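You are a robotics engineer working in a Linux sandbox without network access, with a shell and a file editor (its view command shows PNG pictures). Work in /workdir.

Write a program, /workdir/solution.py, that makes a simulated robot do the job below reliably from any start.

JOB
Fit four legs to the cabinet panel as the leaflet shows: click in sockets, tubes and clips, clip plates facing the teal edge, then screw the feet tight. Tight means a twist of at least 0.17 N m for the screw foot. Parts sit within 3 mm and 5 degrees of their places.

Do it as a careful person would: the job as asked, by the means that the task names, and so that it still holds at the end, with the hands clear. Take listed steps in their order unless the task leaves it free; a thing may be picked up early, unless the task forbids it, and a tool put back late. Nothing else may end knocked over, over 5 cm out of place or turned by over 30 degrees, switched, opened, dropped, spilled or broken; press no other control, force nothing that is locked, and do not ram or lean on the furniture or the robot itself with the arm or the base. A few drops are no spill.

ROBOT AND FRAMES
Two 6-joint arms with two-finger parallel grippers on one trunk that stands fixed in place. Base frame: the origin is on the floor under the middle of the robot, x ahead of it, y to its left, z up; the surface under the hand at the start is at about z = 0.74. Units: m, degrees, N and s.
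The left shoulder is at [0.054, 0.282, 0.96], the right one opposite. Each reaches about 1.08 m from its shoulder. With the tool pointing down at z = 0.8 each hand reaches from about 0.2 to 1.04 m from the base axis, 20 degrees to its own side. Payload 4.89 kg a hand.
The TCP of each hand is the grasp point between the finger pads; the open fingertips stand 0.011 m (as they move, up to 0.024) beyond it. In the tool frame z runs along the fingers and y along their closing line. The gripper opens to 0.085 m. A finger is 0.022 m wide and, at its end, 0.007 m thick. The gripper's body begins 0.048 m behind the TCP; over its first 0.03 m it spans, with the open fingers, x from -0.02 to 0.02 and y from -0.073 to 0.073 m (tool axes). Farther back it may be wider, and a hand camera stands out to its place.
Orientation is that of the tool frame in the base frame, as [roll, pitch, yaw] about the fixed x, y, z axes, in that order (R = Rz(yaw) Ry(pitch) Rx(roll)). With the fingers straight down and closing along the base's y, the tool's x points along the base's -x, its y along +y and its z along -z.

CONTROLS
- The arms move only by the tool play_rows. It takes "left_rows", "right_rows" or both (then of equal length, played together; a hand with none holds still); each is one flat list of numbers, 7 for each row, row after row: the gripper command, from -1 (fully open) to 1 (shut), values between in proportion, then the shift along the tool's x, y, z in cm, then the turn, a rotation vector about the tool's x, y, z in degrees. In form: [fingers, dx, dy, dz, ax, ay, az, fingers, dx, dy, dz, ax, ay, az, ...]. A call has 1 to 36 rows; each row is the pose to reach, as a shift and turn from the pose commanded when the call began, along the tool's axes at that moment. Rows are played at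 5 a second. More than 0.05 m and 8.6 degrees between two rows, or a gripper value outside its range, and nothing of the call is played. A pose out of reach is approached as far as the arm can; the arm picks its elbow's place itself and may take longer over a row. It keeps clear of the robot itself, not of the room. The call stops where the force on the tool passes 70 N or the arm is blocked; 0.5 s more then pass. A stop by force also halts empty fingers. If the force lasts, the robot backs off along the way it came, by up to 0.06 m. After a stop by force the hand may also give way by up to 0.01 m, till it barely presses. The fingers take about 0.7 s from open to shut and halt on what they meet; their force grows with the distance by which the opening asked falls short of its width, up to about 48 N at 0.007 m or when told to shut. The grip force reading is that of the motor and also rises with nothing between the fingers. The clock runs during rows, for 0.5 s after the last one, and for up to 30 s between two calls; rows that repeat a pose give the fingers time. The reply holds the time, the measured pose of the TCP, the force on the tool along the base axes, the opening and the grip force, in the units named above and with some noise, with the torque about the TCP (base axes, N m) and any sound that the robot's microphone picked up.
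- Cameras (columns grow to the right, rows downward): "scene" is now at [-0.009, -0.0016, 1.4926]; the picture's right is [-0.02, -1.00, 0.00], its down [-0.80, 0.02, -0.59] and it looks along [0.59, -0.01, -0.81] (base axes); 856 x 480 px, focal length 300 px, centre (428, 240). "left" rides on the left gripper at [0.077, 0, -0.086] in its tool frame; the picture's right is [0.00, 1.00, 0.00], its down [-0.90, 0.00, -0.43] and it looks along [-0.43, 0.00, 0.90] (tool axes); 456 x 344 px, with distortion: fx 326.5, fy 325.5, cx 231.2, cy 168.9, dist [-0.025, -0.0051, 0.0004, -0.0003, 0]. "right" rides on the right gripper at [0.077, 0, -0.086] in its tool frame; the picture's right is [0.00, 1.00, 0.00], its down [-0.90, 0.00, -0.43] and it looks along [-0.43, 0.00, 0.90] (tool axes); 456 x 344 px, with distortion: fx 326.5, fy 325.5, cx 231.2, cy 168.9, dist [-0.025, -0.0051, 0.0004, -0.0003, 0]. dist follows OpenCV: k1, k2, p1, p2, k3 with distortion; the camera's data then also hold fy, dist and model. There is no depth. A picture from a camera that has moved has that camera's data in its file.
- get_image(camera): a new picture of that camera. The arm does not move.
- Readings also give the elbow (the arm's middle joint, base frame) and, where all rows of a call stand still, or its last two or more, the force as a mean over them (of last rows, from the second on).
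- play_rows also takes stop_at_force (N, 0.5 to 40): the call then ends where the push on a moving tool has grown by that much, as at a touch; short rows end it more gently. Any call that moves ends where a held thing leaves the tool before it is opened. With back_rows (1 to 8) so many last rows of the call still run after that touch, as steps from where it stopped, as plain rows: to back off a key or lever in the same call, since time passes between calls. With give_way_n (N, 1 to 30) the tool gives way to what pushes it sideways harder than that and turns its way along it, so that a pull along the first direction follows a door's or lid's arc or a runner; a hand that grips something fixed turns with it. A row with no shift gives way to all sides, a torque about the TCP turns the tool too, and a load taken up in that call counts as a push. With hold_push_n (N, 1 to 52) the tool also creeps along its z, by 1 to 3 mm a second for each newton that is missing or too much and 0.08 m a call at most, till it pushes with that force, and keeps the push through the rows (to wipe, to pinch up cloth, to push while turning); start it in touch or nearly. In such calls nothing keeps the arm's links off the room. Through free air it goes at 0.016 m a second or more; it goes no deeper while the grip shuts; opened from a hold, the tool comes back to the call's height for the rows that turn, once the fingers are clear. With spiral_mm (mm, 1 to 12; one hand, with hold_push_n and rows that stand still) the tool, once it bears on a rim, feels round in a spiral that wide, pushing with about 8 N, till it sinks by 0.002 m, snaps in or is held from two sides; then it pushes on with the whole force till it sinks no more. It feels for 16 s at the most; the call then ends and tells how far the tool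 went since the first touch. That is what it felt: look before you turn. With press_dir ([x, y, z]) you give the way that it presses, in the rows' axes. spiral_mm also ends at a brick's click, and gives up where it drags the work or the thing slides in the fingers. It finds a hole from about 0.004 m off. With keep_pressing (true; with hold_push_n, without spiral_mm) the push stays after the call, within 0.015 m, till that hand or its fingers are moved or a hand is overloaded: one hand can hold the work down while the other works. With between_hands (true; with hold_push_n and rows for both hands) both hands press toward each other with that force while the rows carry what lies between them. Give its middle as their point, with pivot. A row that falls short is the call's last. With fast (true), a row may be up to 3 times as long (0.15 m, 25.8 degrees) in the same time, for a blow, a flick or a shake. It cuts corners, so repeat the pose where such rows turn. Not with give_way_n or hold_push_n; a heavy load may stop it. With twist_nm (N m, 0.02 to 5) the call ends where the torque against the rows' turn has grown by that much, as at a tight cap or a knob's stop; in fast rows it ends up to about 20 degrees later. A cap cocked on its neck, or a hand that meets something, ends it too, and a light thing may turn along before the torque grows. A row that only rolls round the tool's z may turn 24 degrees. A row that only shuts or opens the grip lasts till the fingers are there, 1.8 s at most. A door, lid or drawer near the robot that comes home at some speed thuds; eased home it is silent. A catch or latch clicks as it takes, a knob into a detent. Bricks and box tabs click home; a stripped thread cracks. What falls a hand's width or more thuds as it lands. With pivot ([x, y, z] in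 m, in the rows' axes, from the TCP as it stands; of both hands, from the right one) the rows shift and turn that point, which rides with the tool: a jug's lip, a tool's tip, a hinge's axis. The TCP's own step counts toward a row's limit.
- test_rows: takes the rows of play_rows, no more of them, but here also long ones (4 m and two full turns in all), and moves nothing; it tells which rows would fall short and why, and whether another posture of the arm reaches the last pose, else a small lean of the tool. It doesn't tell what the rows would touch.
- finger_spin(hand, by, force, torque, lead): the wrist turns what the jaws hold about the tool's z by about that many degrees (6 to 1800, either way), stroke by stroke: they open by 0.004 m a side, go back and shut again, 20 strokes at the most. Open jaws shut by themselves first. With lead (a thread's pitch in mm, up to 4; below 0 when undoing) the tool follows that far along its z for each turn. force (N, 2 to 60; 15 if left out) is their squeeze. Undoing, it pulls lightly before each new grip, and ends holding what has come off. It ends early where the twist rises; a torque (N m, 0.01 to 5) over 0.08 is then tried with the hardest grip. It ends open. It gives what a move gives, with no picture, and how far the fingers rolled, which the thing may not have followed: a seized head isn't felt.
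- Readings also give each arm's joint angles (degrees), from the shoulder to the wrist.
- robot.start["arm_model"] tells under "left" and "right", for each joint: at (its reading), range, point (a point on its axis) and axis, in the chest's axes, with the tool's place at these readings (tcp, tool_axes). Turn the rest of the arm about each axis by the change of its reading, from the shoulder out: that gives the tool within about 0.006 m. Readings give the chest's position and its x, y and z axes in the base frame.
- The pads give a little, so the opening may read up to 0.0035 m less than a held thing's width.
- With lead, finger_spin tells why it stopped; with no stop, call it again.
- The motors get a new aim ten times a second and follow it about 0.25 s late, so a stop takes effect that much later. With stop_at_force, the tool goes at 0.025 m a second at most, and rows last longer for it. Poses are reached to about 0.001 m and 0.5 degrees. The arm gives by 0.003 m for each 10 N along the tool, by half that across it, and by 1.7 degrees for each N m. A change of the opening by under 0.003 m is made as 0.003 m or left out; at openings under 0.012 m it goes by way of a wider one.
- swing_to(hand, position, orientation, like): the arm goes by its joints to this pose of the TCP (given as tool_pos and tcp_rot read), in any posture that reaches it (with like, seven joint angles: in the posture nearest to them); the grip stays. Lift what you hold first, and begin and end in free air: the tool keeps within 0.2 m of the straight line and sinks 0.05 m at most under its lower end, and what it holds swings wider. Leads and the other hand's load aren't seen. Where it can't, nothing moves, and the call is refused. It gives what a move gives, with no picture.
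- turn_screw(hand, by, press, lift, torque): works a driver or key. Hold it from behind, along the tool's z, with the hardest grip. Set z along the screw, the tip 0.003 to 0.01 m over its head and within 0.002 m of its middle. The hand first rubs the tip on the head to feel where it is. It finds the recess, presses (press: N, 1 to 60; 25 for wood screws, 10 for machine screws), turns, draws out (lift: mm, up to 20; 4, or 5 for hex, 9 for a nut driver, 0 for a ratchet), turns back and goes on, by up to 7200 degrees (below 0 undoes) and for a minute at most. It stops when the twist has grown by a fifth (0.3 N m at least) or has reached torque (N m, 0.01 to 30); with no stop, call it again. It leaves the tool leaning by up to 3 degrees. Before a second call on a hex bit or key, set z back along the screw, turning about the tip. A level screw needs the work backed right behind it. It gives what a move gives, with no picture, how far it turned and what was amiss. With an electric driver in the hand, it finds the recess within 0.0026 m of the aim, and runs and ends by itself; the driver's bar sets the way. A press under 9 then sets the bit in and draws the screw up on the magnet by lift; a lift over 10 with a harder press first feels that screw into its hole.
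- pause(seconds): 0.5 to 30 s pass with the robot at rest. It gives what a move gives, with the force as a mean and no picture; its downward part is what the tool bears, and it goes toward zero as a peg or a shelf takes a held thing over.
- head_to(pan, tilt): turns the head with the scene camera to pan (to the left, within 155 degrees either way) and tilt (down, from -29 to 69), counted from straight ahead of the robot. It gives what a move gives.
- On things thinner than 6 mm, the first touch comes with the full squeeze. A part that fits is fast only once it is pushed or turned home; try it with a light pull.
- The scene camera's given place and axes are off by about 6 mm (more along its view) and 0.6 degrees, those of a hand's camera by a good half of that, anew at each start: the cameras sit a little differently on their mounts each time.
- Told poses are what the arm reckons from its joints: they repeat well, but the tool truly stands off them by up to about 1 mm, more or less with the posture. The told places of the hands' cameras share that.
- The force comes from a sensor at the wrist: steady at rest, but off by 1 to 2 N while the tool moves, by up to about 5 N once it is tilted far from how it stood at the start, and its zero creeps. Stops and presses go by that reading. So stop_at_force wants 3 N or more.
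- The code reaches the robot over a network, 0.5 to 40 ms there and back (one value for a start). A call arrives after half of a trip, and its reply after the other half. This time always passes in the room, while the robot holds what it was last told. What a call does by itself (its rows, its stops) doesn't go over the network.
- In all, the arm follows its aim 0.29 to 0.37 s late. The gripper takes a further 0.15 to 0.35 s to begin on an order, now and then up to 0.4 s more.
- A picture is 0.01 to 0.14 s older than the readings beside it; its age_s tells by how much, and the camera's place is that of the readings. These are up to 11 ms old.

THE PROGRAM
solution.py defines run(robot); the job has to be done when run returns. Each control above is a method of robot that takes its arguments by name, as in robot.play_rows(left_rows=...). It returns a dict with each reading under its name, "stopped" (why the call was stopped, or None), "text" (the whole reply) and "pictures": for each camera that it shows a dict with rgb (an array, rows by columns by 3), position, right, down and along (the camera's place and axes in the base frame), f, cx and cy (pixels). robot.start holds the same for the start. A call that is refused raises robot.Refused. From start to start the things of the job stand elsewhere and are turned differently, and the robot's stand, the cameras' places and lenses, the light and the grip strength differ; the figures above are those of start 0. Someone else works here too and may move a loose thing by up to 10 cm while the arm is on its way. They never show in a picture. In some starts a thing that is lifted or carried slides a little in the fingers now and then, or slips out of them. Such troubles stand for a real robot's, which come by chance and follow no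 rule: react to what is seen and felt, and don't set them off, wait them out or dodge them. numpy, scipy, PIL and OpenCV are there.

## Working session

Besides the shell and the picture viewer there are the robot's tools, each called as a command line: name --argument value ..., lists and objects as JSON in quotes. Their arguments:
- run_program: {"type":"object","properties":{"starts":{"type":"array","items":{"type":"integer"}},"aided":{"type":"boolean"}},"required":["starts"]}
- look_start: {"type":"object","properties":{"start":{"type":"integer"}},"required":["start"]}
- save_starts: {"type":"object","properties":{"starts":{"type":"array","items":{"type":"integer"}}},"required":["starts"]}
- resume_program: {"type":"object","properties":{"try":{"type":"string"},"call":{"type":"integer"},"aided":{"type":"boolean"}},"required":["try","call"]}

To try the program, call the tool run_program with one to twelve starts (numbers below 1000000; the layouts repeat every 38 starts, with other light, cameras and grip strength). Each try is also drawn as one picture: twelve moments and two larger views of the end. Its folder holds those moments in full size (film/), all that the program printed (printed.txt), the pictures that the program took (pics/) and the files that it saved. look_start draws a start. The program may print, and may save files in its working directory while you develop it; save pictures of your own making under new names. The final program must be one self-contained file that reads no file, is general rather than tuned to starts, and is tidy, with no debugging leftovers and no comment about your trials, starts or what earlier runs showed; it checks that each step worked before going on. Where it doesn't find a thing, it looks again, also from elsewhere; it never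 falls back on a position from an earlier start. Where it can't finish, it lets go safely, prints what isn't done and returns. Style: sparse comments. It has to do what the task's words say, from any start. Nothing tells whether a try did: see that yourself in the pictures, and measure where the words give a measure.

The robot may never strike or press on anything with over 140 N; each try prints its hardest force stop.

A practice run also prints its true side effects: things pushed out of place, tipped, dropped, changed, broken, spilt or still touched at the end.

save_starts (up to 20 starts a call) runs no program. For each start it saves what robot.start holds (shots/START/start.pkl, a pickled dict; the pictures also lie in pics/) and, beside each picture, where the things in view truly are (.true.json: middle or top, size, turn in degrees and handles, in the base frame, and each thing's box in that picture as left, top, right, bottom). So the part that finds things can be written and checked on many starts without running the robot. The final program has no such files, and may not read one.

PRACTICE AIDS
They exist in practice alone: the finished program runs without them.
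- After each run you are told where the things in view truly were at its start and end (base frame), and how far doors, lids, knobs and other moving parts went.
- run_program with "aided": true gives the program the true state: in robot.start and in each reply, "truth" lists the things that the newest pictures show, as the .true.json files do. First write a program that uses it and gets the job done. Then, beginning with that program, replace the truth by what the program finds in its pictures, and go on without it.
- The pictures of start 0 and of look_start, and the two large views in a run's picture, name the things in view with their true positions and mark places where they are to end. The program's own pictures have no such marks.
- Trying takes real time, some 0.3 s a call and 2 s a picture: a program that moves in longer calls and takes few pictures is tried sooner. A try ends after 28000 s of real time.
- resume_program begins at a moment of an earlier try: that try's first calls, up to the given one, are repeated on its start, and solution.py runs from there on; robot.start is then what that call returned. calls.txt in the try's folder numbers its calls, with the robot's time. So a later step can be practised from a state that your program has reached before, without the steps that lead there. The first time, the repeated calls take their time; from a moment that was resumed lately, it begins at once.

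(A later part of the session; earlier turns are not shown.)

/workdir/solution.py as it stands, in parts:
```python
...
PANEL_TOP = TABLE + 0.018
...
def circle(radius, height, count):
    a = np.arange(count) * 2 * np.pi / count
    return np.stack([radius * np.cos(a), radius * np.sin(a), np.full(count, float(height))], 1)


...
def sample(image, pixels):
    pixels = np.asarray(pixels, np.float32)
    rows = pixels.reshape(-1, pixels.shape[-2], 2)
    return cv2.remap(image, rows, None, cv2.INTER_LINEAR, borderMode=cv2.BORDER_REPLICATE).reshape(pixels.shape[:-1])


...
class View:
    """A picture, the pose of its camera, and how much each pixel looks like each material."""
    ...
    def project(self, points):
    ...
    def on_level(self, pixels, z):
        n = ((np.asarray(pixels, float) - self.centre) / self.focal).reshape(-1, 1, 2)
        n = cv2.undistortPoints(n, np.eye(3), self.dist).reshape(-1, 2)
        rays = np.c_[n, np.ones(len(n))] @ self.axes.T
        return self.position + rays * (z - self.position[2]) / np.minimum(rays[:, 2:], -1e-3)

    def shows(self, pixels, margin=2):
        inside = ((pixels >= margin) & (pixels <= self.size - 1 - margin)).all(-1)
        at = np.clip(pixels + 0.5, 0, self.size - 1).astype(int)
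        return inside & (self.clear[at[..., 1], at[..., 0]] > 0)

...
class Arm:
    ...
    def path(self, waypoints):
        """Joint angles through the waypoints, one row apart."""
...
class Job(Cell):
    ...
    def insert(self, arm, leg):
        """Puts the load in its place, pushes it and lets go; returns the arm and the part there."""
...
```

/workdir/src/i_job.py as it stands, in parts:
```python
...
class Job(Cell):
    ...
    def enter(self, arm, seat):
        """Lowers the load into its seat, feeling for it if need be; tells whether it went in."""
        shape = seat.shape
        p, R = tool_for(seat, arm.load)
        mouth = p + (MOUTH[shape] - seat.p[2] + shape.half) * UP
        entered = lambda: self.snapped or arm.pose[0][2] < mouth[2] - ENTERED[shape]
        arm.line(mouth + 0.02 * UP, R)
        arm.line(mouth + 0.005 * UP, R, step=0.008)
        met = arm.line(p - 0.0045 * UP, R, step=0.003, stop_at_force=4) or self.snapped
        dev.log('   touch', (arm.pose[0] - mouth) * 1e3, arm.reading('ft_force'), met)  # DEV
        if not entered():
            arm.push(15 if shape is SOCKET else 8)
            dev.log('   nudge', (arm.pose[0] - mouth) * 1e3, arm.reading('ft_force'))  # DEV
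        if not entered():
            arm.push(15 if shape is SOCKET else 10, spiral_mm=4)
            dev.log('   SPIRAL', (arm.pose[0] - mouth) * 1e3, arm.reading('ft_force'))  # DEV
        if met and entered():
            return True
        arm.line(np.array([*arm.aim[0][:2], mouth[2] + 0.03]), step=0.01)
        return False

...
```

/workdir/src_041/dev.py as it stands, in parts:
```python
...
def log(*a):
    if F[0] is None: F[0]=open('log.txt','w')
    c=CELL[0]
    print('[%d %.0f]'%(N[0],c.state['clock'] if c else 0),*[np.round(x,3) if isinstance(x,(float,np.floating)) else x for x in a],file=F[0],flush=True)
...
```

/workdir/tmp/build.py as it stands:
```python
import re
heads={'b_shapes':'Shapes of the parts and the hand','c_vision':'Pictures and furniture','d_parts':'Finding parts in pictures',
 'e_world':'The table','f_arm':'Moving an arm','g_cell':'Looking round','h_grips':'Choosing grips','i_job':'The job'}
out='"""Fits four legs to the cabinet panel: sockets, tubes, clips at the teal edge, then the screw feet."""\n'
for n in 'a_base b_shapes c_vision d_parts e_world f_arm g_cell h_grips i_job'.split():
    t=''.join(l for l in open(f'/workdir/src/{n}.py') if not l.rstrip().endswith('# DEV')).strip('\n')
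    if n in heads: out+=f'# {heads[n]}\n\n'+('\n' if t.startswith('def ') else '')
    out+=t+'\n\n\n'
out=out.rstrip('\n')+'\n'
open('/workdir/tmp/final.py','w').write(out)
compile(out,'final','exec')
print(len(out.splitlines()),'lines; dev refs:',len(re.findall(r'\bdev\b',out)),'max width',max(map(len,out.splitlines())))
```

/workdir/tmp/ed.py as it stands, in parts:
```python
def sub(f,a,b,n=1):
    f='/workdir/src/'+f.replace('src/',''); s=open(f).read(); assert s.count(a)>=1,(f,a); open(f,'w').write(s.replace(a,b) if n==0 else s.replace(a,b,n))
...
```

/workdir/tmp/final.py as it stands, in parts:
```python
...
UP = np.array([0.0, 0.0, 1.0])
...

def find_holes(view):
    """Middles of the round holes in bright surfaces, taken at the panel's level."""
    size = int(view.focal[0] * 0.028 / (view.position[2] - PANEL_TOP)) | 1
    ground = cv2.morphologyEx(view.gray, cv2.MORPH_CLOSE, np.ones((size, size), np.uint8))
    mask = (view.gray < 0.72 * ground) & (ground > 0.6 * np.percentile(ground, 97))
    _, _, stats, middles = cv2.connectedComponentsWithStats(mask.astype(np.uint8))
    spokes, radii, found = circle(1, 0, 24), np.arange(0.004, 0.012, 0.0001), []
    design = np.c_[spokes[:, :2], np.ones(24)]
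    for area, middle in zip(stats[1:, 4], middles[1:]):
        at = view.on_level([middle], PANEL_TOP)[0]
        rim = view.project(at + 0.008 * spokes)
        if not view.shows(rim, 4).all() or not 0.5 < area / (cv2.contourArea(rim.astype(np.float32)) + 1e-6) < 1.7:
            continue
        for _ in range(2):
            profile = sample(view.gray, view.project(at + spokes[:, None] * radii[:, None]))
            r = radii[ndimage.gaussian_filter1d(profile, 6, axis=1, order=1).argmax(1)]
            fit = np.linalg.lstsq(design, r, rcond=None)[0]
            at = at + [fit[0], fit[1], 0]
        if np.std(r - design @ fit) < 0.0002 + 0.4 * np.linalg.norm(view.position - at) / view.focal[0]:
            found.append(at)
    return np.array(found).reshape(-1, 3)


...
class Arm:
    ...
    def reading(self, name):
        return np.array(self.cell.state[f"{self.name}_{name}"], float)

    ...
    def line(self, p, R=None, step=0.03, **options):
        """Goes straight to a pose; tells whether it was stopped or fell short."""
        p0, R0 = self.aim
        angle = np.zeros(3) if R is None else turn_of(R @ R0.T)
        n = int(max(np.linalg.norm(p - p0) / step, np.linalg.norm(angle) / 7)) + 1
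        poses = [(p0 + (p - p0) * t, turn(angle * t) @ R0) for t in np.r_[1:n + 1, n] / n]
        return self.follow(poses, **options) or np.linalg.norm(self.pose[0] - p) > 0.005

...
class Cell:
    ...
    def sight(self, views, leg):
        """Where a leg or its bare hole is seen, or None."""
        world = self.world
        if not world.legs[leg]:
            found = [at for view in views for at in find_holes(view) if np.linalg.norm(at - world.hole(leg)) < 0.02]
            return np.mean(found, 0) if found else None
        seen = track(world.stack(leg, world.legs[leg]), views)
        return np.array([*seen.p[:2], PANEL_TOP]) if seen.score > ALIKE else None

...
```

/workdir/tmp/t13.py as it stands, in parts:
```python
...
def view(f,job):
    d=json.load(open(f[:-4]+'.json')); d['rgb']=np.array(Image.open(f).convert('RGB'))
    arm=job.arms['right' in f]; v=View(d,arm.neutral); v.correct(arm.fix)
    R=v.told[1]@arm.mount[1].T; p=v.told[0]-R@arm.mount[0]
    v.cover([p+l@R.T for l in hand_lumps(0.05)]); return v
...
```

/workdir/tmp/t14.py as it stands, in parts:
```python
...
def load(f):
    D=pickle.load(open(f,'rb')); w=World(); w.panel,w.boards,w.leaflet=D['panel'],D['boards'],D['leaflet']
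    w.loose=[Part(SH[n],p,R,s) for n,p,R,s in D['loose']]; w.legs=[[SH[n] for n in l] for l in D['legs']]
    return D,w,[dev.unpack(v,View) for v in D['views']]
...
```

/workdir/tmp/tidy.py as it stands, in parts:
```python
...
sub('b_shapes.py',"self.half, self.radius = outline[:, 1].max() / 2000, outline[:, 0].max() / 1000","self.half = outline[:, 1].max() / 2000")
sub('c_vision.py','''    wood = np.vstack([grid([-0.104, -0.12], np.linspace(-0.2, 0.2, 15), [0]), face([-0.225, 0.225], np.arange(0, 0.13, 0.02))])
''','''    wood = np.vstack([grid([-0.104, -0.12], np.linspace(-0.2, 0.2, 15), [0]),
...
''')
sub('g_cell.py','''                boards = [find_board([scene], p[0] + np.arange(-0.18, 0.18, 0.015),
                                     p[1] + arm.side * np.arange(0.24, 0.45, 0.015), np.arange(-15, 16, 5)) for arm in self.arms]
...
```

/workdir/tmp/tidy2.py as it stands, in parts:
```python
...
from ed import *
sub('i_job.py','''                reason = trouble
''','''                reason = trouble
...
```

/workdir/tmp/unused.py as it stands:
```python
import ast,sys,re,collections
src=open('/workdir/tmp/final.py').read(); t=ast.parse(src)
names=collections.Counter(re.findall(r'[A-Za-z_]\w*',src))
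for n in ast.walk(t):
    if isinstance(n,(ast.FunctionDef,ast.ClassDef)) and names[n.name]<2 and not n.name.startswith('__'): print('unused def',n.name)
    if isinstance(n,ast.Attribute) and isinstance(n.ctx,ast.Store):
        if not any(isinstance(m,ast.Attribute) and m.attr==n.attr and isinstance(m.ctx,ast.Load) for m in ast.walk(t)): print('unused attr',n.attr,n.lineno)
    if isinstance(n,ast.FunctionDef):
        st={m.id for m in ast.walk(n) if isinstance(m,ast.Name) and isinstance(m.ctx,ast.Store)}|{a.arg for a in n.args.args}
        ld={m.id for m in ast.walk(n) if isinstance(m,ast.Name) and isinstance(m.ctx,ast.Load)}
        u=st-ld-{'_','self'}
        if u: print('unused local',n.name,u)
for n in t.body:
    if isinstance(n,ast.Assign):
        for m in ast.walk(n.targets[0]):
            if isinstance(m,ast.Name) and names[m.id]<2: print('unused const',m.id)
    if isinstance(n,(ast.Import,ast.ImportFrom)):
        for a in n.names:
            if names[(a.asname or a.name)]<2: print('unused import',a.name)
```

View /workdir/runs/045_start2021/film.png

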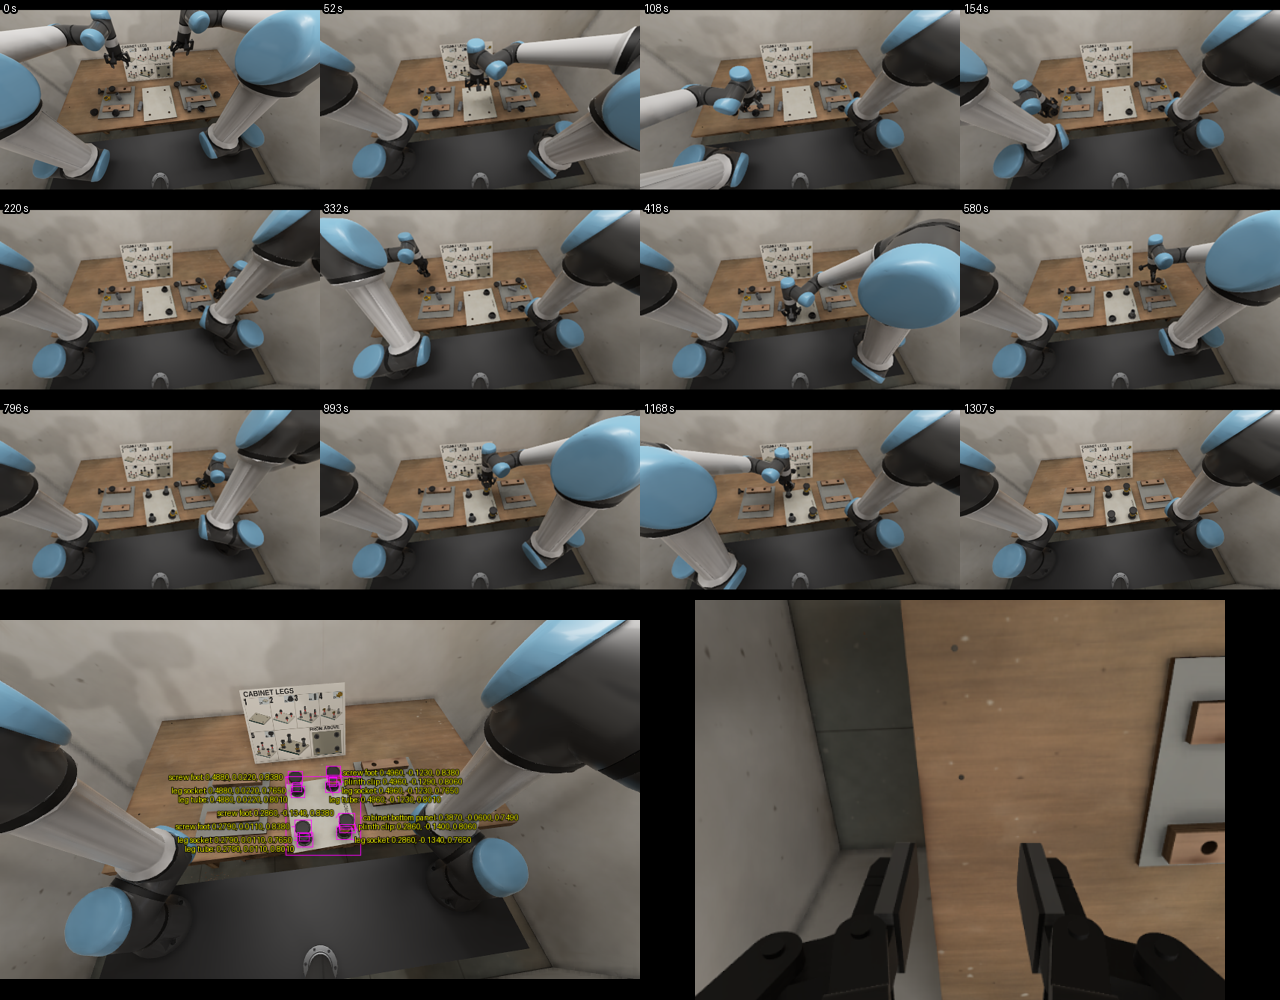

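```bash
cd /workdir; python - <<'E'
import cv2,numpy as np
d='runs/045_start2021/pics/'
t=[]
for n in '167_right 168_left 179_left 191_left 194_left 200_left 207_left 235_left'.split():
    im=cv2.resize(cv2.imread(d+n+'.png'),(380,287)); cv2.putText(im,n,(4,18),0,0.6,(0,255,255),2); t.append(im)
cv2.imwrite('tmp/v2021.png',np.vstack([np.hstack(t[:4]),np.hstack(t[4:])]))
E
awk '$1>160 && $1<215' runs/045_start2021/calls.txt | awk '{printf "%s:%s:%s  ", $1,$2,substr($4,1,4)}'
```

```text
161:284.4:play  162:284.5:test  163:285.6:play  164:285.7:get_  165:286.4:test  166:289.7:play  167:289.7:get_  168:289.9:test  169:292.0:play  170:292.0:get_  171:292.6:test  172:294.8:play  173:294.9:get_  174:295.6:test  175:297.7:play  176:297.7:get_  177:297.9:test  178:300.0:play  179:300.0:get_  180:300.8:test  181:302.9:play  182:302.9:get_  183:303.1:test  184:306.8:play  185:308.1:play  186:310.1:play  187:311.3:play  188:313.0:play  189:313.2:test  190:314.6:play  191:314.7:get_  192:314.8:test  193:317.9:play  194:317.9:get_  195:320.5:test  196:323.0:play  197:323.0:get_  198:324.4:play  199:327.3:play  200:329.7:play  201:331.2:play  202:332.4:play  203:332.6:test  204:336.7:play  205:336.7:get_  206:338.6:play  207:339.9:play  208:341.5:play  209:344.6:play  210:346.5:play  211:347.7:play  212:349.2:play  213:349.3:test  214:352.1:play  
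```

View /workdir/tmp/v2021.png

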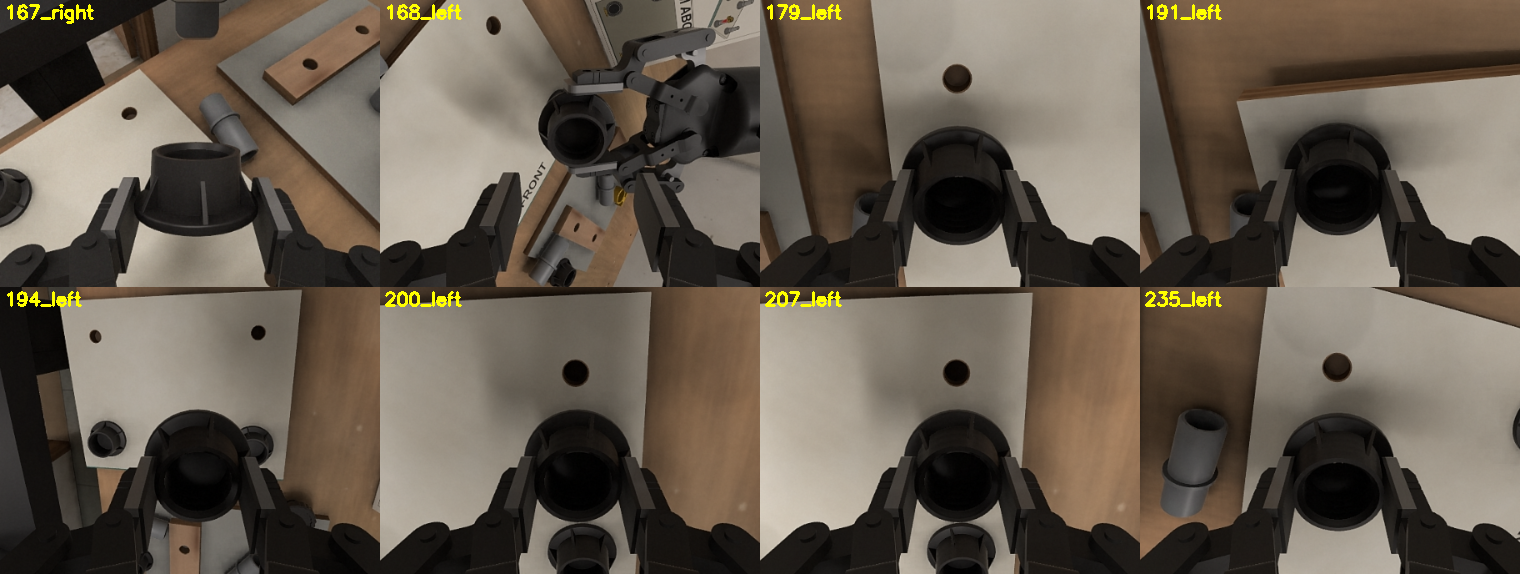

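```bash
cd /workdir; awk '$1>138 && $1<166' runs/045_start2021/calls.txt | awk '{printf "%s:%s:%s  ", $1,$2,substr($4,1,4)}'; echo; cat > tmp/hole.py <<'E'
import sys,json,cv2,numpy as np
sys.path.insert(0,'/workdir')
from solution import *
def holes(view):
    size = int(view.focal[0] * 0.028 / (view.position[2] - PANEL_TOP)) | 1
    ground = cv2.morphologyEx(view.gray, cv2.MORPH_CLOSE, np.ones((size, size), np.uint8))
    mask = (view.gray < 0.72 * ground) & (ground > 0.6 * np.percentile(ground, 97))
    _, _, stats, middles = cv2.connectedComponentsWithStats(mask.astype(np.uint8))
    spokes, radii, found = circle(1, 0, 24), np.arange(0.004, 0.012, 0.0001), []
    design = np.c_[spokes[:, :2], np.ones(24)]
    for area, middle in zip(stats[1:, 4], middles[1:]):
        at = view.on_level([middle], PANEL_TOP)[0]
        rim = view.project(at + 0.008 * spokes)
        ratio=area / (cv2.contourArea(rim.astype(np.float32)) + 1e-6)
        if not view.shows(rim, 4).all() or not 0.5 < ratio < 1.7:
            continue
        for _ in range(2):
            profile = sample(view.gray, view.project(at + spokes[:, None] * radii[:, None]))
            r = radii[ndimage.gaussian_filter1d(profile, 6, axis=1, order=1).argmax(1)]
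            fit = np.linalg.lstsq(design, r, rcond=None)[0]
            at = at + [fit[0], fit[1], 0]
        print(middle.round(),round(ratio,2),np.round(r*1e3,1),np.std(r - design @ fit)*1e3,(0.0002 + 0.4 * np.linalg.norm(view.position - at) / view.focal[0])*1e3)
        print(profile[::6,20:70:3].round())
for f in sys.argv[1:]:
    j=json.load(open(f[:-4]+'.json')); j['rgb']=cv2.imread(f)[...,::-1]
    print(f); holes(View(j))
E
python tmp/hole.py runs/045_start2021/pics/{179,200}_left.png; cat tmp/stub.sh; sed -n 1,40p src/dev.py
```

```text
139:230.3:get_  140:230.9:test  141:236.2:play  142:236.2:get_  143:236.3:get_  144:238.6:play  145:241.4:play  146:243.5:play  147:244.7:play  148:246.4:play  149:246.5:test  150:251.4:play  151:251.6:test  152:255.0:play  153:255.1:get_  154:257.1:play  155:258.4:play  156:259.5:play  157:261.7:play  158:263.6:play  159:280.9:play  160:282.7:play  161:284.4:play  162:284.5:test  163:285.6:play  164:285.7:get_  165:286.4:test  
runs/045_start2021/pics/179_left.png
[236.  94.] 1.18 [8.4 8.4 8.5 8.4 8.4 8.4 8.5 8.4 8.4 8.4 8.5 8.5 8.3 8.3 8.3 8.5 8.4 8.5
 8.5 8.5 8.3 8.4 8.4 8.4] 0.06859349501529227 0.39966861522073355
[[ 39.  39.  39.  38.  38.  43.  52.  73.  99. 126. 143. 152. 154. 154.
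  154. 155. 155.]
 [ 31.  29.  25.  19.  18.  21.  32.  50.  72. 104. 126. 140. 142. 143.
  143. 143. 143.]
 [ 16.  16.  17.  18.  22.  29.  43.  55.  68.  85.  99. 107. 111. 111.
  110. 110. 109.]
 [ 22.  19.  15.  13.  13.  22.  34.  51.  75. 106. 129. 145. 149. 150.
  150. 150. 150.]]
[417. 288.] 0.95 [ 6.2  6.5  7.5  8.5  9.9 10.5 10.7 10.7  6.8  6.3  4.7 10.2  8.8 10.5
  4.1  6.4  5.2 10.9 11.6 10.3  8.   6.9  6.3  6. ] 2.198752673967439 0.5194859883743739
[[ 92. 115. 136. 158. 171. 175. 179. 181. 180. 180. 180. 180. 180. 180.
  180. 180. 180.]
 [ 27.  27.  27.  27.  27.  27.  27.  28.  27.  27.  27.  26.  29.  37.
   50.  77. 105.]
 [ 24.  24.  24.  24.  24.  25.  25.  25.  25.  25.  26.  26.  26.  26.
   26.  27.  26.]
 [ 28.  28.  28.  28.  28.  28.  28.  28.  28.  27.  27.  26.  26.  26.
   25.  25.  25.]]
[237. 290.] 0.7 [ 4.   4.4  4.3  4.5 10.7 11.3 11.   8.2  5.8  4.8  4.7  4.6  4.6  4.6
  4.7  4.8  5.8  8.6 11.3 11.2  8.7  4.7  4.6  4. ] 2.6917582183274806 0.4807239568691414
[[ 26.  25.  25.  25.  25.  25.  25.  24.  24.  23.  22.  18.  15.  12.
   10.   8.   6.]
 [ 38.  38.  38.  38.  38.  38.  38.  38.  38.  38.  38.  38.  39.  40.
   41.  42.  44.]
 [162. 162. 162. 162. 162. 162. 162. 162. 162. 162. 162. 163. 163. 163.
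  163. 163. 164.]
 [ 42.  42.  43.  43.  44.  44.  44.  44.  44.  44.  44.  45.  45.  45.
   45.  44.  45.]]
runs/045_start2021/pics/200_left.png
[325. 196.] 1.5 [ 8.2  7.4  9.9  6.8  6.2  6.3  8.6  9.6  9.  10.7  8.6  7.6  7.3  7.6
  8.3 10.  11.3 11.   8.7  9.2  9.8 10.9  9.4  8.7] 1.2433427840375935 0.4458455269031869
[[ 73.  74.  74.  75.  75.  76.  77.  78.  79.  80.  80.  81.  82.  82.
   83.  84.  84.]
 [ 72.  72.  72.  72.  72.  72.  73.  73.  73.  73.  74.  74.  74.  74.
   74.  74.  74.]
 [ 65.  67.  68.  80.  91. 104. 118. 121. 125. 125. 124. 124. 123. 123.
  122. 120. 119.]
 [ 67.  67.  67.  66.  66.  66.  66.  66.  66.  66.  66.  66.  66.  66.
   66.  66.  66.]]
[240. 282.] 1.25 [ 7.9 11.   4.   7.7 11.1  4.   4.2  5.1  5.4  6.2  9.9 10.4 10.   5.
 11.9  8.1  6.7  5.9  5.6  5.8  6.7  8.6 10.3  5.3] 2.4151621885150028 0.47633599947782357
[[ 59.  62.  64.  67.  71.  75.  79.  84.  88.  92.  95.  98. 101. 104.
  105. 107. 108.]
 [ 13.  13.  13.  13.  13.  13.  13.  13.  13.  13.  13.  12.  11.  11.
    8.   6.   4.]
 [ 40.  41.  42.  43.  45.  48.  49.  52.  54.  58.  62.  66.  70.  75.
   80.  86.  90.]
 [ 44.  51.  50.  50.  49.  48.  46.  45.  44.  44.  43.  42.  41.  40.
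   39.  38.  37.]]
[ 64. 287.] 0.94 [11.1 10.8  9.8  8.5  7.3  6.6  6.2  6.1  6.2  7.   8.3 10.5  4.5  8.5
  8.5  6.5  4.  11.1 11.1  8.9  7.4  6.   5.1 11.1] 2.072058975121384 0.5122333962407372
[[ 20.  20.  20.  20.  20.  20.  20.  20.  20.  20.  20.  20.  19.  20.
   22.  30.  45.]
 [ 80. 106. 130. 146. 162. 166. 167. 168. 167. 167. 166. 166. 166. 166.
  166. 165. 165.]
 [ 22.  21.  21.  21.  21.  21.  21.  21.  21.  21.  21.  21.  21.  21.
   21.  21.  21.]
 [ 19.  19.  18.  18.  18.  18.  18.  18.  18.  18.  18.  18.  18.  18.
   18.  18.  18.]]
[415. 288.] 0.79 [ 8.4 10.1  7.9  6.8  5.9  5.7  5.8  6.1  6.9  8.   9.3 10.3 10.7 10.6
  5.8  9.6  7.3  5.   5.7 10.2  4.8  4.9  4.9  9.9] 1.9680098993048143 0.5198418023417807
[[ 21.  21.  21.  21.  21.  21.  21.  21.  21.  21.  21.  21.  21.  20.
   20.  20.  20.]
 [ 71.  87.  93.  98. 103. 103. 103. 102. 102. 102. 102. 101. 101. 101.
  101. 101. 101.]
 [ 21.  21.  21.  21.  21.  21.  21.  21.  21.  20.  19.  20.  21.  25.
   36.  46.  63.]
 [ 18.  19.  19.  19.  20.  20.  20.  20.  20.  20.  20.  20.  20.  20.
   19.  19.  19.]]
[207. 316.] 1.12 [ 9.3 11.9  7.8  4.  10.9  6.8  6.3 10.9  8.2  6.3  5.5  5.2  5.2  5.4
  6.   7.   9.1 11.1  6.3  8.   4.8 11.9 11.9 11.9] 2.173624264413833 0.5028922351511805
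[[ 26.  26.  25.  25.  25.  25.  25.  25.  24.  24.  24.  24.  25.  25.
   25.  24.  24.]
 [ 34.  35.  36.  36.  37.  37.  37.  37.  37.  38.  38.  38.  38.  38.
   38.  39.  39.]
 [118. 122. 123. 122. 122. 123. 125. 126. 128. 129. 131. 132. 133. 133.
  134. 135. 135.]
 [ 15.  18.  20.  22.  25.  27.  28.  29.  31.  31.  32.  33.  33.  34.
   34.  34.  34.]]
[278. 316.] 0.89 [ 5.3  5.4  5.7  6.5  7.8 10.6  8.2  9.   9.4  4.  10.4  9.3  9.  11.9
 11.9 11.9 11.9  5.3 11.  11.2 10.   7.6  6.3  5.6] 1.941837533615803 0.504059206052502
[[100. 106. 109. 109. 109. 110. 110. 111. 112. 113. 114. 115. 116. 117.
  117. 118. 118.]
 [ 27.  27.  26.  26.  27.  27.  27.  27.  28.  28.  28.  28.  28.  29.
   29.  29.  28.]
 [ 27.  26.  24.  23.  21.  19.  16.  14.  16.  17.  18.  20.  20.  20.
   20.  20.  20.]
 [ 19.  19.  20.  20.  19.  18.  18.  16.  14.  12.  10.  10.   9.   9.
   10.  10.  11.]]
#!/bin/bash
cp /workdir/tmp/stub.py /workdir/solution.py
[ -n "$1" ] && echo "import dev; dev.RESUME[0]='/workdir/$1'" >> /workdir/solution.py; true
import time,pickle,os,cv2,numpy as np
cv2.setNumThreads(1)
np.set_printoptions(precision=3,suppress=True,linewidth=200)
T0=time.time(); CELL=[None]; N=[0]; VERBOSE=True
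F=[None]
def log(*a):
    if F[0] is None: F[0]=open('log.txt','w')
    c=CELL[0]
    print('[%d %.0f]'%(N[0],c.state['clock'] if c else 0),*[np.round(x,3) if isinstance(x,(float,np.floating)) else x for x in a],file=F[0],flush=True)
def wrap(robot):
    for n in ('play_rows','get_image','test_rows','head_to','pause'):
        def f(_f=getattr(robot,n),_n=n,**k):
            r=_f(**k); N[0]+=1
            if r.get('truth') is not None and _n=='get_image': TRUTH[0]=r['truth']
            if _n=='test_rows' and 'short' in r['text']: log('   test_rows:',r['text'][:150])
            return r
        setattr(robot,n,f)
    TRUTH[0]=robot.start.get('truth')
TRUTH=[None]; tried=[]
def call(cell,name,k):
    CELL[0]=cell; r=cell.state
    h=[l for l in r['text'].splitlines() if l.startswith('heard')]
    if 'blocked' in (r['stopped'] or ''): log('   joints',r['left_joint angles'],r['left_elbow'],r['right_joint angles'],r['right_elbow'])
    if r['stopped'] or h: log('   call',(r['stopped'] or '')[:110],h)
def pack(v): return dict(picture=v.picture,position=v.position,axes=v.axes,neutral=v.neutral,clear=np.packbits(v.clear),tool=v.tool)
def unpack(d,View):
    n=d['neutral']; v=View(d['picture'],n if np.ndim(n) else (n,0.8*n)); v.position,v.axes,v.tool=d['position'],d['axes'],d['tool']
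    v.clear=np.unpackbits(d['clear'])[:v.gray.size].reshape(v.gray.shape); return v
def packparts(ps): return [(p.shape.name,p.p,p.R,p.score) for p in ps]
def save(kind,cell,views,**k):
    w=cell.world
    pickle.dump(dict(views=[pack(v) for v in views],panel=w.panel,boards=w.boards,leaflet=w.leaflet,loose=packparts(w.loose),legs=[[s.name for s in l] for l in w.legs],truth=TRUTH[0],truth0=cell.robot.start.get('truth'),**k),open('%s_%04d.pkl'%(kind,N[0]),'wb'))
def stock(cell,views,middle,span):
    save('stock',cell,views,middle=middle,span=span); stock.t=time.time()
def show(p):
    s='%s %s tilt %.0f score %.2f'%(p.shape.name,np.round(p.p*1e3),np.degrees(np.arccos(np.clip(p.axis[2],-1,1))),p.score)
    if TRUTH[0]:
        t=min(TRUTH[0],key=lambda t:np.linalg.norm(t['centre']-p.p))
        c=p.p+(p.R[:,0]*0.0055 if p.shape.name=='clip' else 0)
        if np.linalg.norm(c-t['centre'])<0.03: s+=' | %s err %s tilt %d'%(t['name'].split()[-1],np.round((c-t['centre'])*1e3,1),t['tilt'])
```

```bash
cd /workdir; cat > solution.py <<'E'
def run(robot):
    print([l for l in robot.start["text"].splitlines() if not any(k in l for k in ("joint", "elbow", "chest", "right_", "head"))])
E
```

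```text
(no output)
```

resume_program --try "runs/045_start2021" --call 155

```text
start 2021: the program ran to its end; ended at 258 s after 0 calls; force stops 0; side effects: lg socket3 is still touched; picture: runs/046_start2021/film.png
truly, at the start (base frame, m): cabinet bottom panel middle [0.423, -0.049, 0.749], turned 1.0 degrees; leg socket middle [0.358, 0.273, 0.771], turned 20.0 degrees; leg tube middle [0.399, 0.095, 0.757], turned -103.0 degrees; screw foot middle [0.584, 0.42, 0.757], turned -150.0 degrees; plinth clip middle [0.504, 0.357, 0.761], turned 2.0 degrees; leg socket middle [0.318, -0.369, 0.759], turned -7.0 degrees; leg tube middle [0.339, -0.275, 0.77], turned -174.0 degrees; screw foot middle [0.565, -0.227, 0.761], turned 67.0 degrees; plinth clip middle [0.516, -0.453, 0.761], turned 0.0 degrees; leg socket middle [0.388, 0.434, 0.766], turned -160.0 degrees; leg tube middle [0.487, 0.256, 0.79], turned -93.0 degrees; screw foot middle [0.576, 0.316, 0.775], turned -93.0 degrees; leg socket middle [0.421, -0.529, 0.766], turned -26.0 degrees; leg tube middle [0.501, -0.349, 0.77], turned 31.0 degrees; screw foot middle [0.575, -0.42, 0.775], turned -90.0 degrees; parts board middle [0.473, 0.271, 0.758], turned -93.0 degrees
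truly, at the end (base frame, m): cabinet bottom panel middle [0.423, -0.049, 0.749], turned 1.0 degrees; leg socket middle [0.319, -0.119, 0.766], turned 30.0 degrees; leg tube middle [0.399, 0.095, 0.757], turned -103.0 degrees; screw foot middle [0.584, 0.42, 0.757], turned -150.0 degrees; plinth clip middle [0.504, 0.357, 0.761], turned 2.0 degrees; leg socket middle [0.318, -0.369, 0.759], turned -7.0 degrees; leg tube middle [0.339, -0.275, 0.77], turned -174.0 degrees; screw foot middle [0.565, -0.227, 0.761], turned 67.0 degrees; plinth clip middle [0.516, -0.453, 0.761], turned 0.0 degrees; leg socket middle [0.529, -0.117, 0.765], turned -73.0 degrees; leg tube middle [0.487, 0.256, 0.79], turned -93.0 degrees; screw foot middle [0.576, 0.316, 0.775], turned -93.0 degrees; leg socket middle [0.528, 0.028, 0.775], turned -135.0 degrees; leg tube middle [0.501, -0.349, 0.77], turned 31.0 degrees; screw foot middle [0.575, -0.42, 0.775], turned -90.0 degrees; leaflet middle [0.771, -0.006, 0.873], turned -90.0 degrees
['clock: 258.4', 'left_tool_pos: [0.5279, 0.028, 0.806]', 'left_tcp_rot: [-179.9, 0.3, -0.1]', 'left_ft_force: [0.2, 0.9, 1.6]', 'left_wrist_torque: [0.0, 0.01, 0.01]', 'left_opening: 0.0396', 'left_gripper_force: 34.3']
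```

```bash
cd /workdir; cp solution.py tmp/probe.py; cp tmp/final_043.py solution.py; echo restored
```

```text
restored
```

```bash
cd /workdir; cp tmp/probe.py solution.py
```

```text
(no output)
```

resume_program --try "runs/045_start2021" --call 158

```text
start 2021: the program ran to its end; ended at 264 s after 0 calls; force stops 0; side effects: lg socket3 is still touched; picture: runs/047_start2021/film.png
truly, at the start (base frame, m): cabinet bottom panel middle [0.423, -0.049, 0.749], turned 1.0 degrees; leg socket middle [0.358, 0.273, 0.771], turned 20.0 degrees; leg tube middle [0.399, 0.095, 0.757], turned -103.0 degrees; screw foot middle [0.584, 0.42, 0.757], turned -150.0 degrees; plinth clip middle [0.504, 0.357, 0.761], turned 2.0 degrees; leg socket middle [0.318, -0.369, 0.759], turned -7.0 degrees; leg tube middle [0.339, -0.275, 0.77], turned -174.0 degrees; screw foot middle [0.565, -0.227, 0.761], turned 67.0 degrees; plinth clip middle [0.516, -0.453, 0.761], turned 0.0 degrees; leg socket middle [0.388, 0.434, 0.766], turned -160.0 degrees; leg tube middle [0.487, 0.256, 0.79], turned -93.0 degrees; screw foot middle [0.576, 0.316, 0.775], turned -93.0 degrees; leg socket middle [0.421, -0.529, 0.766], turned -26.0 degrees; leg tube middle [0.501, -0.349, 0.77], turned 31.0 degrees; screw foot middle [0.575, -0.42, 0.775], turned -90.0 degrees; parts board middle [0.473, 0.271, 0.758], turned -93.0 degrees
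truly, at the end (base frame, m): cabinet bottom panel middle [0.423, -0.049, 0.749], turned 1.0 degrees; leg socket middle [0.319, -0.119, 0.766], turned 30.0 degrees; leg tube middle [0.399, 0.095, 0.757], turned -103.0 degrees; screw foot middle [0.584, 0.42, 0.757], turned -150.0 degrees; plinth clip middle [0.504, 0.357, 0.761], turned 2.0 degrees; leg socket middle [0.318, -0.369, 0.759], turned -7.0 degrees; leg tube middle [0.339, -0.275, 0.77], turned -174.0 degrees; screw foot middle [0.565, -0.227, 0.761], turned 67.0 degrees; plinth clip middle [0.516, -0.453, 0.761], turned 0.0 degrees; leg socket middle [0.529, -0.117, 0.765], turned -73.0 degrees; leg tube middle [0.487, 0.256, 0.79], turned -93.0 degrees; screw foot middle [0.576, 0.316, 0.775], turned -93.0 degrees; leg socket middle [0.528, 0.028, 0.77], turned -143.0 degrees; leg tube middle [0.501, -0.349, 0.77], turned 31.0 degrees; screw foot middle [0.575, -0.42, 0.775], turned -90.0 degrees; leaflet middle [0.771, -0.006, 0.873], turned -90.0 degrees
['clock: 264.2', 'left_tool_pos: [0.5276, 0.0279, 0.7931]', 'left_tcp_rot: [-179.9, 0.6, -0.1]', 'left_ft_force: [-2.5, 1.3, 0.8]', 'left_mean force: [-2.94, 1.31, 2.85]', 'left_wrist_torque: [-0.04, 0.2, -0.01]', 'left_opening: 0.0404', 'left_gripper_force: 36.7']
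```

resume_program --try "runs/045_start2021" --call 159

```text
start 2021: the program ran to its end; ended at 281 s after 0 calls; force stops 0; side effects: lg socket3 is still touched; picture: runs/048_start2021/film.png
truly, at the start (base frame, m): cabinet bottom panel middle [0.423, -0.049, 0.749], turned 1.0 degrees; leg socket middle [0.358, 0.273, 0.771], turned 20.0 degrees; leg tube middle [0.399, 0.095, 0.757], turned -103.0 degrees; screw foot middle [0.584, 0.42, 0.757], turned -150.0 degrees; plinth clip middle [0.504, 0.357, 0.761], turned 2.0 degrees; leg socket middle [0.318, -0.369, 0.759], turned -7.0 degrees; leg tube middle [0.339, -0.275, 0.77], turned -174.0 degrees; screw foot middle [0.565, -0.227, 0.761], turned 67.0 degrees; plinth clip middle [0.516, -0.453, 0.761], turned 0.0 degrees; leg socket middle [0.388, 0.434, 0.766], turned -160.0 degrees; leg tube middle [0.487, 0.256, 0.79], turned -93.0 degrees; screw foot middle [0.576, 0.316, 0.775], turned -93.0 degrees; leg socket middle [0.421, -0.529, 0.766], turned -26.0 degrees; leg tube middle [0.501, -0.349, 0.77], turned 31.0 degrees; screw foot middle [0.575, -0.42, 0.775], turned -90.0 degrees; parts board middle [0.473, 0.271, 0.758], turned -93.0 degrees
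truly, at the end (base frame, m): cabinet bottom panel middle [0.422, -0.05, 0.749], turned 1.0 degrees; leg socket middle [0.319, -0.12, 0.766], turned 30.0 degrees; leg tube middle [0.399, 0.096, 0.757], turned -100.0 degrees; screw foot middle [0.584, 0.42, 0.757], turned -150.0 degrees; plinth clip middle [0.504, 0.357, 0.761], turned 2.0 degrees; leg socket middle [0.318, -0.369, 0.759], turned -7.0 degrees; leg tube middle [0.339, -0.275, 0.77], turned -174.0 degrees; screw foot middle [0.565, -0.227, 0.761], turned 67.0 degrees; plinth clip middle [0.516, -0.453, 0.761], turned 0.0 degrees; leg socket middle [0.528, -0.117, 0.765], turned -73.0 degrees; leg tube middle [0.487, 0.256, 0.79], turned -93.0 degrees; screw foot middle [0.576, 0.316, 0.775], turned -93.0 degrees; leg socket middle [0.528, 0.028, 0.769], turned -140.0 degrees; leg tube middle [0.501, -0.349, 0.77], turned 31.0 degrees; screw foot middle [0.575, -0.42, 0.775], turned -90.0 degrees; leaflet middle [0.771, -0.006, 0.873], turned -90.0 degrees
['clock: 281.5', 'left_tool_pos: [0.5285, 0.0277, 0.7912]', 'left_tcp_rot: [-179.7, 0.2, 0.7]', 'left_ft_force: [0.2, 4.4, 6.5]', 'left_mean force: [-0.75, 0.81, 7.45]', 'left_wrist_torque: [0.1, -0.08, -0.12]', 'left_opening: 0.0404', 'left_gripper_force: 35.9', 'the left tool went since the first touch: [0.0009, -0.0002, -0.0019]']
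```

```bash
cd /workdir; cp tmp/final_043.py solution.py; echo restored; grep -h -B3 -A2 SPIRAL runs/0{2[2-9],3*,41}_start*/log.txt | cut -c1-150 | tail -70; grep -c SPIRAL runs/0{2[2-9],3*,41}_start*/log.txt | grep -v ":0"
```

```text
restored
[338 556]    touch [ 0.15   0.155 -1.942] [0.  0.5 1.2] True
[339 558]    nudge [ 0.25   0.055 -2.042] [-1.4  1.8  8.5]
[340 565]    call stopped in row 8 (left hand): it sank and bears again, or is held from two sides; the commanded pose is now th []
[340 565]    SPIRAL [ -0.65   -2.845 -43.042] [-1.   0.4  3.4]
[341 568]    call  ['heard: snap']
[341 568]    push 20 [-0.521 -2.452 -3.207] [-3.6  3.1 21.2] True
--
[443 670]    touch [-0.857 -0.368 -0.122] [ 0.3 -0.9  1.5] True
[444 672]    nudge [-0.757 -0.268 -0.222] [-0.9 -1.9  7. ]
[445 677]    call stopped in row 8 (right hand): it sank and bears again, or is held from two sides; the commanded pose is now t []
[445 677]    SPIRAL [  1.143   0.232 -40.822] [ 0.5 -1.2  1.8]
[446 680]    call  ['heard: snap']
[446 680]    push 20 [ 1.305 -0.075  0.074] [-3.3 -2.8 18.4] True
--
[460 720]    call stopped in row 6 (right hand): the force on the tool changed by as much as was asked; the commanded pose now l []
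[460 720]    touch [-0.344 -0.061 -6.302] [-0.1 -0.2  1. ] True
[462 724]    nudge [-0.344 -0.061 -6.302] [0.  0.  0.5]
[464 743]    SPIRAL [-0.744 -0.561 -6.502] [ 1.6 -3.2  2.3]
[468 746]    held right 1 foot [543. -82. 886.] tilt 5 score 0.76 | foot err [-2.2 -0.6  1.9] tilt 1 SLID shift [2.1 0.  3.7] turn [0.  4.6 0.2] true 
[468 746] aim right 0 [-0.591 -0.063]
--
[471 750]    touch [-0.706 -0.342 -0.396] [-0.7 -0.2 -0.2] True
[473 754]    nudge [-1.206 -0.642 -2.896] [-3.5 -2.2  2.5]
[474 757]    call stopped in row 8 (right hand): it sank and bears again, or is held from two sides; the commanded pose is now t []
[475 759]    SPIRAL [ -2.106  -1.442 -10.596] [0.  0.2 2.8]
[477 764]    push 6 [-1.985 -1.285 11.405] [ 0.   0.5 -0.1] False
[482 779]    stroke 330.213 0.01 [ 0.02 -0.04  0.04] [-0.9 -3.   3.4] [-0.305 -0.796  6.5  ]
runs/028_start15/log.txt:1
runs/028_start7/log.txt:1
runs/034_start19/log.txt:2
```

```bash
cd /workdir; cat > solution.py <<'E'
import numpy as np
def run(robot):
    for k in range(7):
        r = robot.play_rows(left_rows=[1, 0, 0, -0.5, 0, 0, 0] * 3)
        print(r["left_tool_pos"], r["left_ft_force"], r.get("left_mean force"), r["stopped"])
E
```

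```text
(no output)
```

resume_program --try "runs/045_start2021" --call 159

```text
start 2021: the program ran to its end; ended at 290 s after 7 calls; force stops 0; side effects: lg socket3 is still touched; picture: runs/049_start2021/film.png
truly, at the start (base frame, m): cabinet bottom panel middle [0.423, -0.049, 0.749], turned 1.0 degrees; leg socket middle [0.358, 0.273, 0.771], turned 20.0 degrees; leg tube middle [0.399, 0.095, 0.757], turned -103.0 degrees; screw foot middle [0.584, 0.42, 0.757], turned -150.0 degrees; plinth clip middle [0.504, 0.357, 0.761], turned 2.0 degrees; leg socket middle [0.318, -0.369, 0.759], turned -7.0 degrees; leg tube middle [0.339, -0.275, 0.77], turned -174.0 degrees; screw foot middle [0.565, -0.227, 0.761], turned 67.0 degrees; plinth clip middle [0.516, -0.453, 0.761], turned 0.0 degrees; leg socket middle [0.388, 0.434, 0.766], turned -160.0 degrees; leg tube middle [0.487, 0.256, 0.79], turned -93.0 degrees; screw foot middle [0.576, 0.316, 0.775], turned -93.0 degrees; leg socket middle [0.421, -0.529, 0.766], turned -26.0 degrees; leg tube middle [0.501, -0.349, 0.77], turned 31.0 degrees; screw foot middle [0.575, -0.42, 0.775], turned -90.0 degrees; parts board middle [0.473, 0.271, 0.758], turned -93.0 degrees
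truly, at the end (base frame, m): cabinet bottom panel middle [0.422, -0.05, 0.768], turned 1.0 degrees; leg socket middle [0.318, -0.122, 0.773], turned 31.0 degrees; leg tube middle [0.399, 0.096, 0.757], turned -100.0 degrees; screw foot middle [0.584, 0.42, 0.757], turned -150.0 degrees; plinth clip middle [0.504, 0.357, 0.761], turned 2.0 degrees; leg socket middle [0.318, -0.369, 0.759], turned -7.0 degrees; leg tube middle [0.339, -0.275, 0.77], turned -174.0 degrees; screw foot middle [0.565, -0.227, 0.761], turned 67.0 degrees; plinth clip middle [0.516, -0.453, 0.761], turned 0.0 degrees; leg socket middle [0.527, -0.118, 0.784], turned -73.0 degrees; leg tube middle [0.487, 0.256, 0.79], turned -93.0 degrees; screw foot middle [0.576, 0.316, 0.775], turned -93.0 degrees; leg socket middle [0.526, 0.027, 0.801], turned -140.0 degrees; leg tube middle [0.501, -0.349, 0.77], turned 31.0 degrees; screw foot middle [0.575, -0.42, 0.775], turned -90.0 degrees; leaflet middle [0.771, -0.006, 0.873], turned -90.0 degrees
[0.5271, 0.0274, 0.7912] [1.3, 1.0, -6.5] [1.68, 1.14, -5.81] None
[0.527, 0.0273, 0.7968] [-1.5, 0.0, -6.3] [-1.1, 0.17, -6.4] None
[0.5275, 0.0272, 0.8018] [-1.4, -0.6, -7.2] [-1.26, -0.48, -6.96] None
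[0.5272, 0.027, 0.8061] [-0.8, -0.3, -7.0] [-0.94, -0.43, -6.99] None
[0.5268, 0.0268, 0.8134] [-1.1, -0.9, -7.1] [-1.09, -0.78, -7.2] None
[0.5274, 0.0272, 0.8185] [0.2, 0.6, -6.7] [-0.44, -0.04, -6.94] None
[0.5271, 0.0268, 0.8234] [-0.9, 0.3, -6.9] [-0.79, 0.0, -6.73] None
```

```bash
cd /workdir; cp tmp/final_043.py solution.py; echo restored
```

```text
restored
```

```bash
cd /workdir; cat > tmp/fix3.py <<'E'
import sys; sys.path.insert(0,'/workdir/tmp')
from ed import *
sub('c_vision.py','def find_holes(view):','def find_holes(view, dimmest=0.6):')
sub('c_vision.py','(ground > 0.6 * np.percentile(ground, 97))','(ground > dimmest * np.percentile(ground, 97))')
sub('g_cell.py','for at in find_holes(view) if','for at in find_holes(view, 0.3) if')
sub('i_job.py','''        arm.line(mouth + 0.02 * UP, R)
''','''        arm.line(mouth + 0.02 * UP, R)
        idle = arm.reading("ft_force")[2]
''')
sub('i_job.py','''        arm.line(np.array([*arm.aim[0][:2], mouth[2] + 0.03]), step=0.01)
''','''        low = arm.aim[0]
        arm.line(low + 0.008 * UP, step=0.004)
        dev.log('   WITHDRAW', idle, arm.reading('ft_force'))  # DEV
        if arm.reading("ft_force")[2] < idle - 3.5:  # It sticks in its seat, and the panel would come up with it.
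            arm.line(low, step=0.004)
            return True
        arm.line(np.array([*low[:2], max(mouth[2] + 0.03, low[2] + 0.008)]), step=0.01)
''')
E
python tmp/fix3.py; python tmp/build.py; cat > tmp/hole2.py <<'E'
import sys,glob,os,json,cv2,numpy as np
sys.path.insert(0,'/workdir/tmp')
import final as S
n=0
for d in sys.argv[1:]:
    for f in sorted(glob.glob(d+'/pics/*.png'),key=lambda f:int(os.path.basename(f).split('_')[0]))[19:52]:
        j=json.load(open(f[:-4]+'.json')); j['rgb']=cv2.imread(f)[...,::-1]
        v=S.View(j); a=S.find_holes(v); b=S.find_holes(v,0.3); n+=1
        gone=[x for x in a if not len(b) or np.linalg.norm(b-x,axis=1).min()>0.0003]
        new=[x for x in b if not len(a) or np.linalg.norm(a-x,axis=1).min()>0.0003]
        new=[x for x in new if np.linalg.norm(x[:2]-v.position[:2])<0.09 and v.position[2]<0.95]
        if gone or new: print(d[-4:],os.path.basename(f),np.round(v.position,2),'gone',[np.round(x[:2],3).tolist() for x in gone],'new',[np.round(x[:2],3).tolist() for x in new])
print(n)
E
python tmp/hole2.py runs/045_start20* runs/043_start20* | tail -40
```

```text
1941 lines; dev refs: 0 max width 126
2015 194_right.png [ 0.45 -0.16  1.  ] gone [[0.468, 0.351]] new []
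2017 150_right.png [ 0.56 -0.11  0.92] gone [] new [[0.573, -0.071]]
2017 303_right.png [0.39 0.04 1.16] gone [[0.583, -0.233]] new []
2021 200_left.png [0.49 0.05 0.93] gone [] new [[0.493, 0.018]]
2021 207_left.png [0.49 0.05 0.93] gone [] new [[0.494, 0.018]]
2022 214_right.png [ 0.52 -0.15  1.  ] gone [[-0.805, 0.93]] new []
2023 111_left.png [0.43 0.11 1.1 ] gone [[0.792, -0.259]] new []
2023 130_left.png [ 0.43 -0.03  0.92] gone [] new [[0.458, -0.053]]
2023 151_left.png [0.43 0.05 1.1 ] gone [[0.792, -0.255]] new []
2023 237_left.png [0.54 0.11 0.92] gone [[0.438, -0.616]] new []
2024 151_left.png [0.34 0.11 1.1 ] gone [[0.758, 0.266]] new []
2025 085_left.png [0.42 0.28 1.08] gone [[1.042, -0.58]] new []
2025 088_left.png [0.46 0.27 1.1 ] gone [[0.633, 0.376]] new []
2025 219_left.png [0.59 0.12 0.88] gone [[-0.374, -0.702]] new []
2004 175_right.png [ 0.55 -0.21  0.93] gone [] new [[0.552, -0.214]]
2007 137_right.png [0.55 0.03 1.11] gone [[0.682, -0.283]] new []
2007 195_left.png [0.61 0.16 0.98] gone [[0.282, -1.106]] new []
2008 124_right.png [ 0.52 -0.15  0.99] gone [[-0.803, 0.937]] new []
2008 135_right.png [0.31 0.   0.92] gone [] new [[0.329, 0.036]]
2008 142_right.png [0.32 0.   0.92] gone [] new [[0.329, 0.037]]
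2008 145_right.png [ 0.39 -0.08  1.11] gone [[0.607, 0.189]] new []
2008 148_right.png [ 0.33 -0.    0.92] gone [] new [[0.328, 0.037]]
2010 102_left.png [ 0.3  -0.11  1.08] gone [[0.538, 0.227]] new []
2011 205_right.png [ 0.55 -0.12  0.92] gone [] new [[0.571, -0.091]]
2012 166_right.png [ 0.57 -0.02  1.  ] gone [[0.358, 0.184]] new []
2012 169_right.png [ 0.57 -0.02  1.  ] gone [[0.36, 0.185]] new []
726
```

```bash
cd /workdir; python tmp/unused.py; diff tmp/final_043.py tmp/final.py; cp tmp/final.py solution.py
```

```text
unused def run
401c401
< def find_holes(view):
---
> def find_holes(view, dimmest=0.6):
405c405
<     mask = (view.gray < 0.72 * ground) & (ground > 0.6 * np.percentile(ground, 97))
---
>     mask = (view.gray < 0.72 * ground) & (ground > dimmest * np.percentile(ground, 97))
1305c1305
<             found = [at for view in views for at in find_holes(view) if np.linalg.norm(at - world.hole(leg)) < 0.02]
---
>             found = [at for view in views for at in find_holes(view, 0.3) if np.linalg.norm(at - world.hole(leg)) < 0.02]
1778a1779
>         idle = arm.reading("ft_force")[2]
1787c1788,1793
<         arm.line(np.array([*arm.aim[0][:2], mouth[2] + 0.03]), step=0.01)
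---
>         low = arm.aim[0]
>         arm.line(low + 0.008 * UP, step=0.004)
>         if arm.reading("ft_force")[2] < idle - 3.5:  # It sticks in its seat, and the panel would come up with it.
>             arm.line(low, step=0.004)
>             return True
>         arm.line(np.array([*low[:2], max(mouth[2] + 0.03, low[2] + 0.008)]), step=0.01)
```

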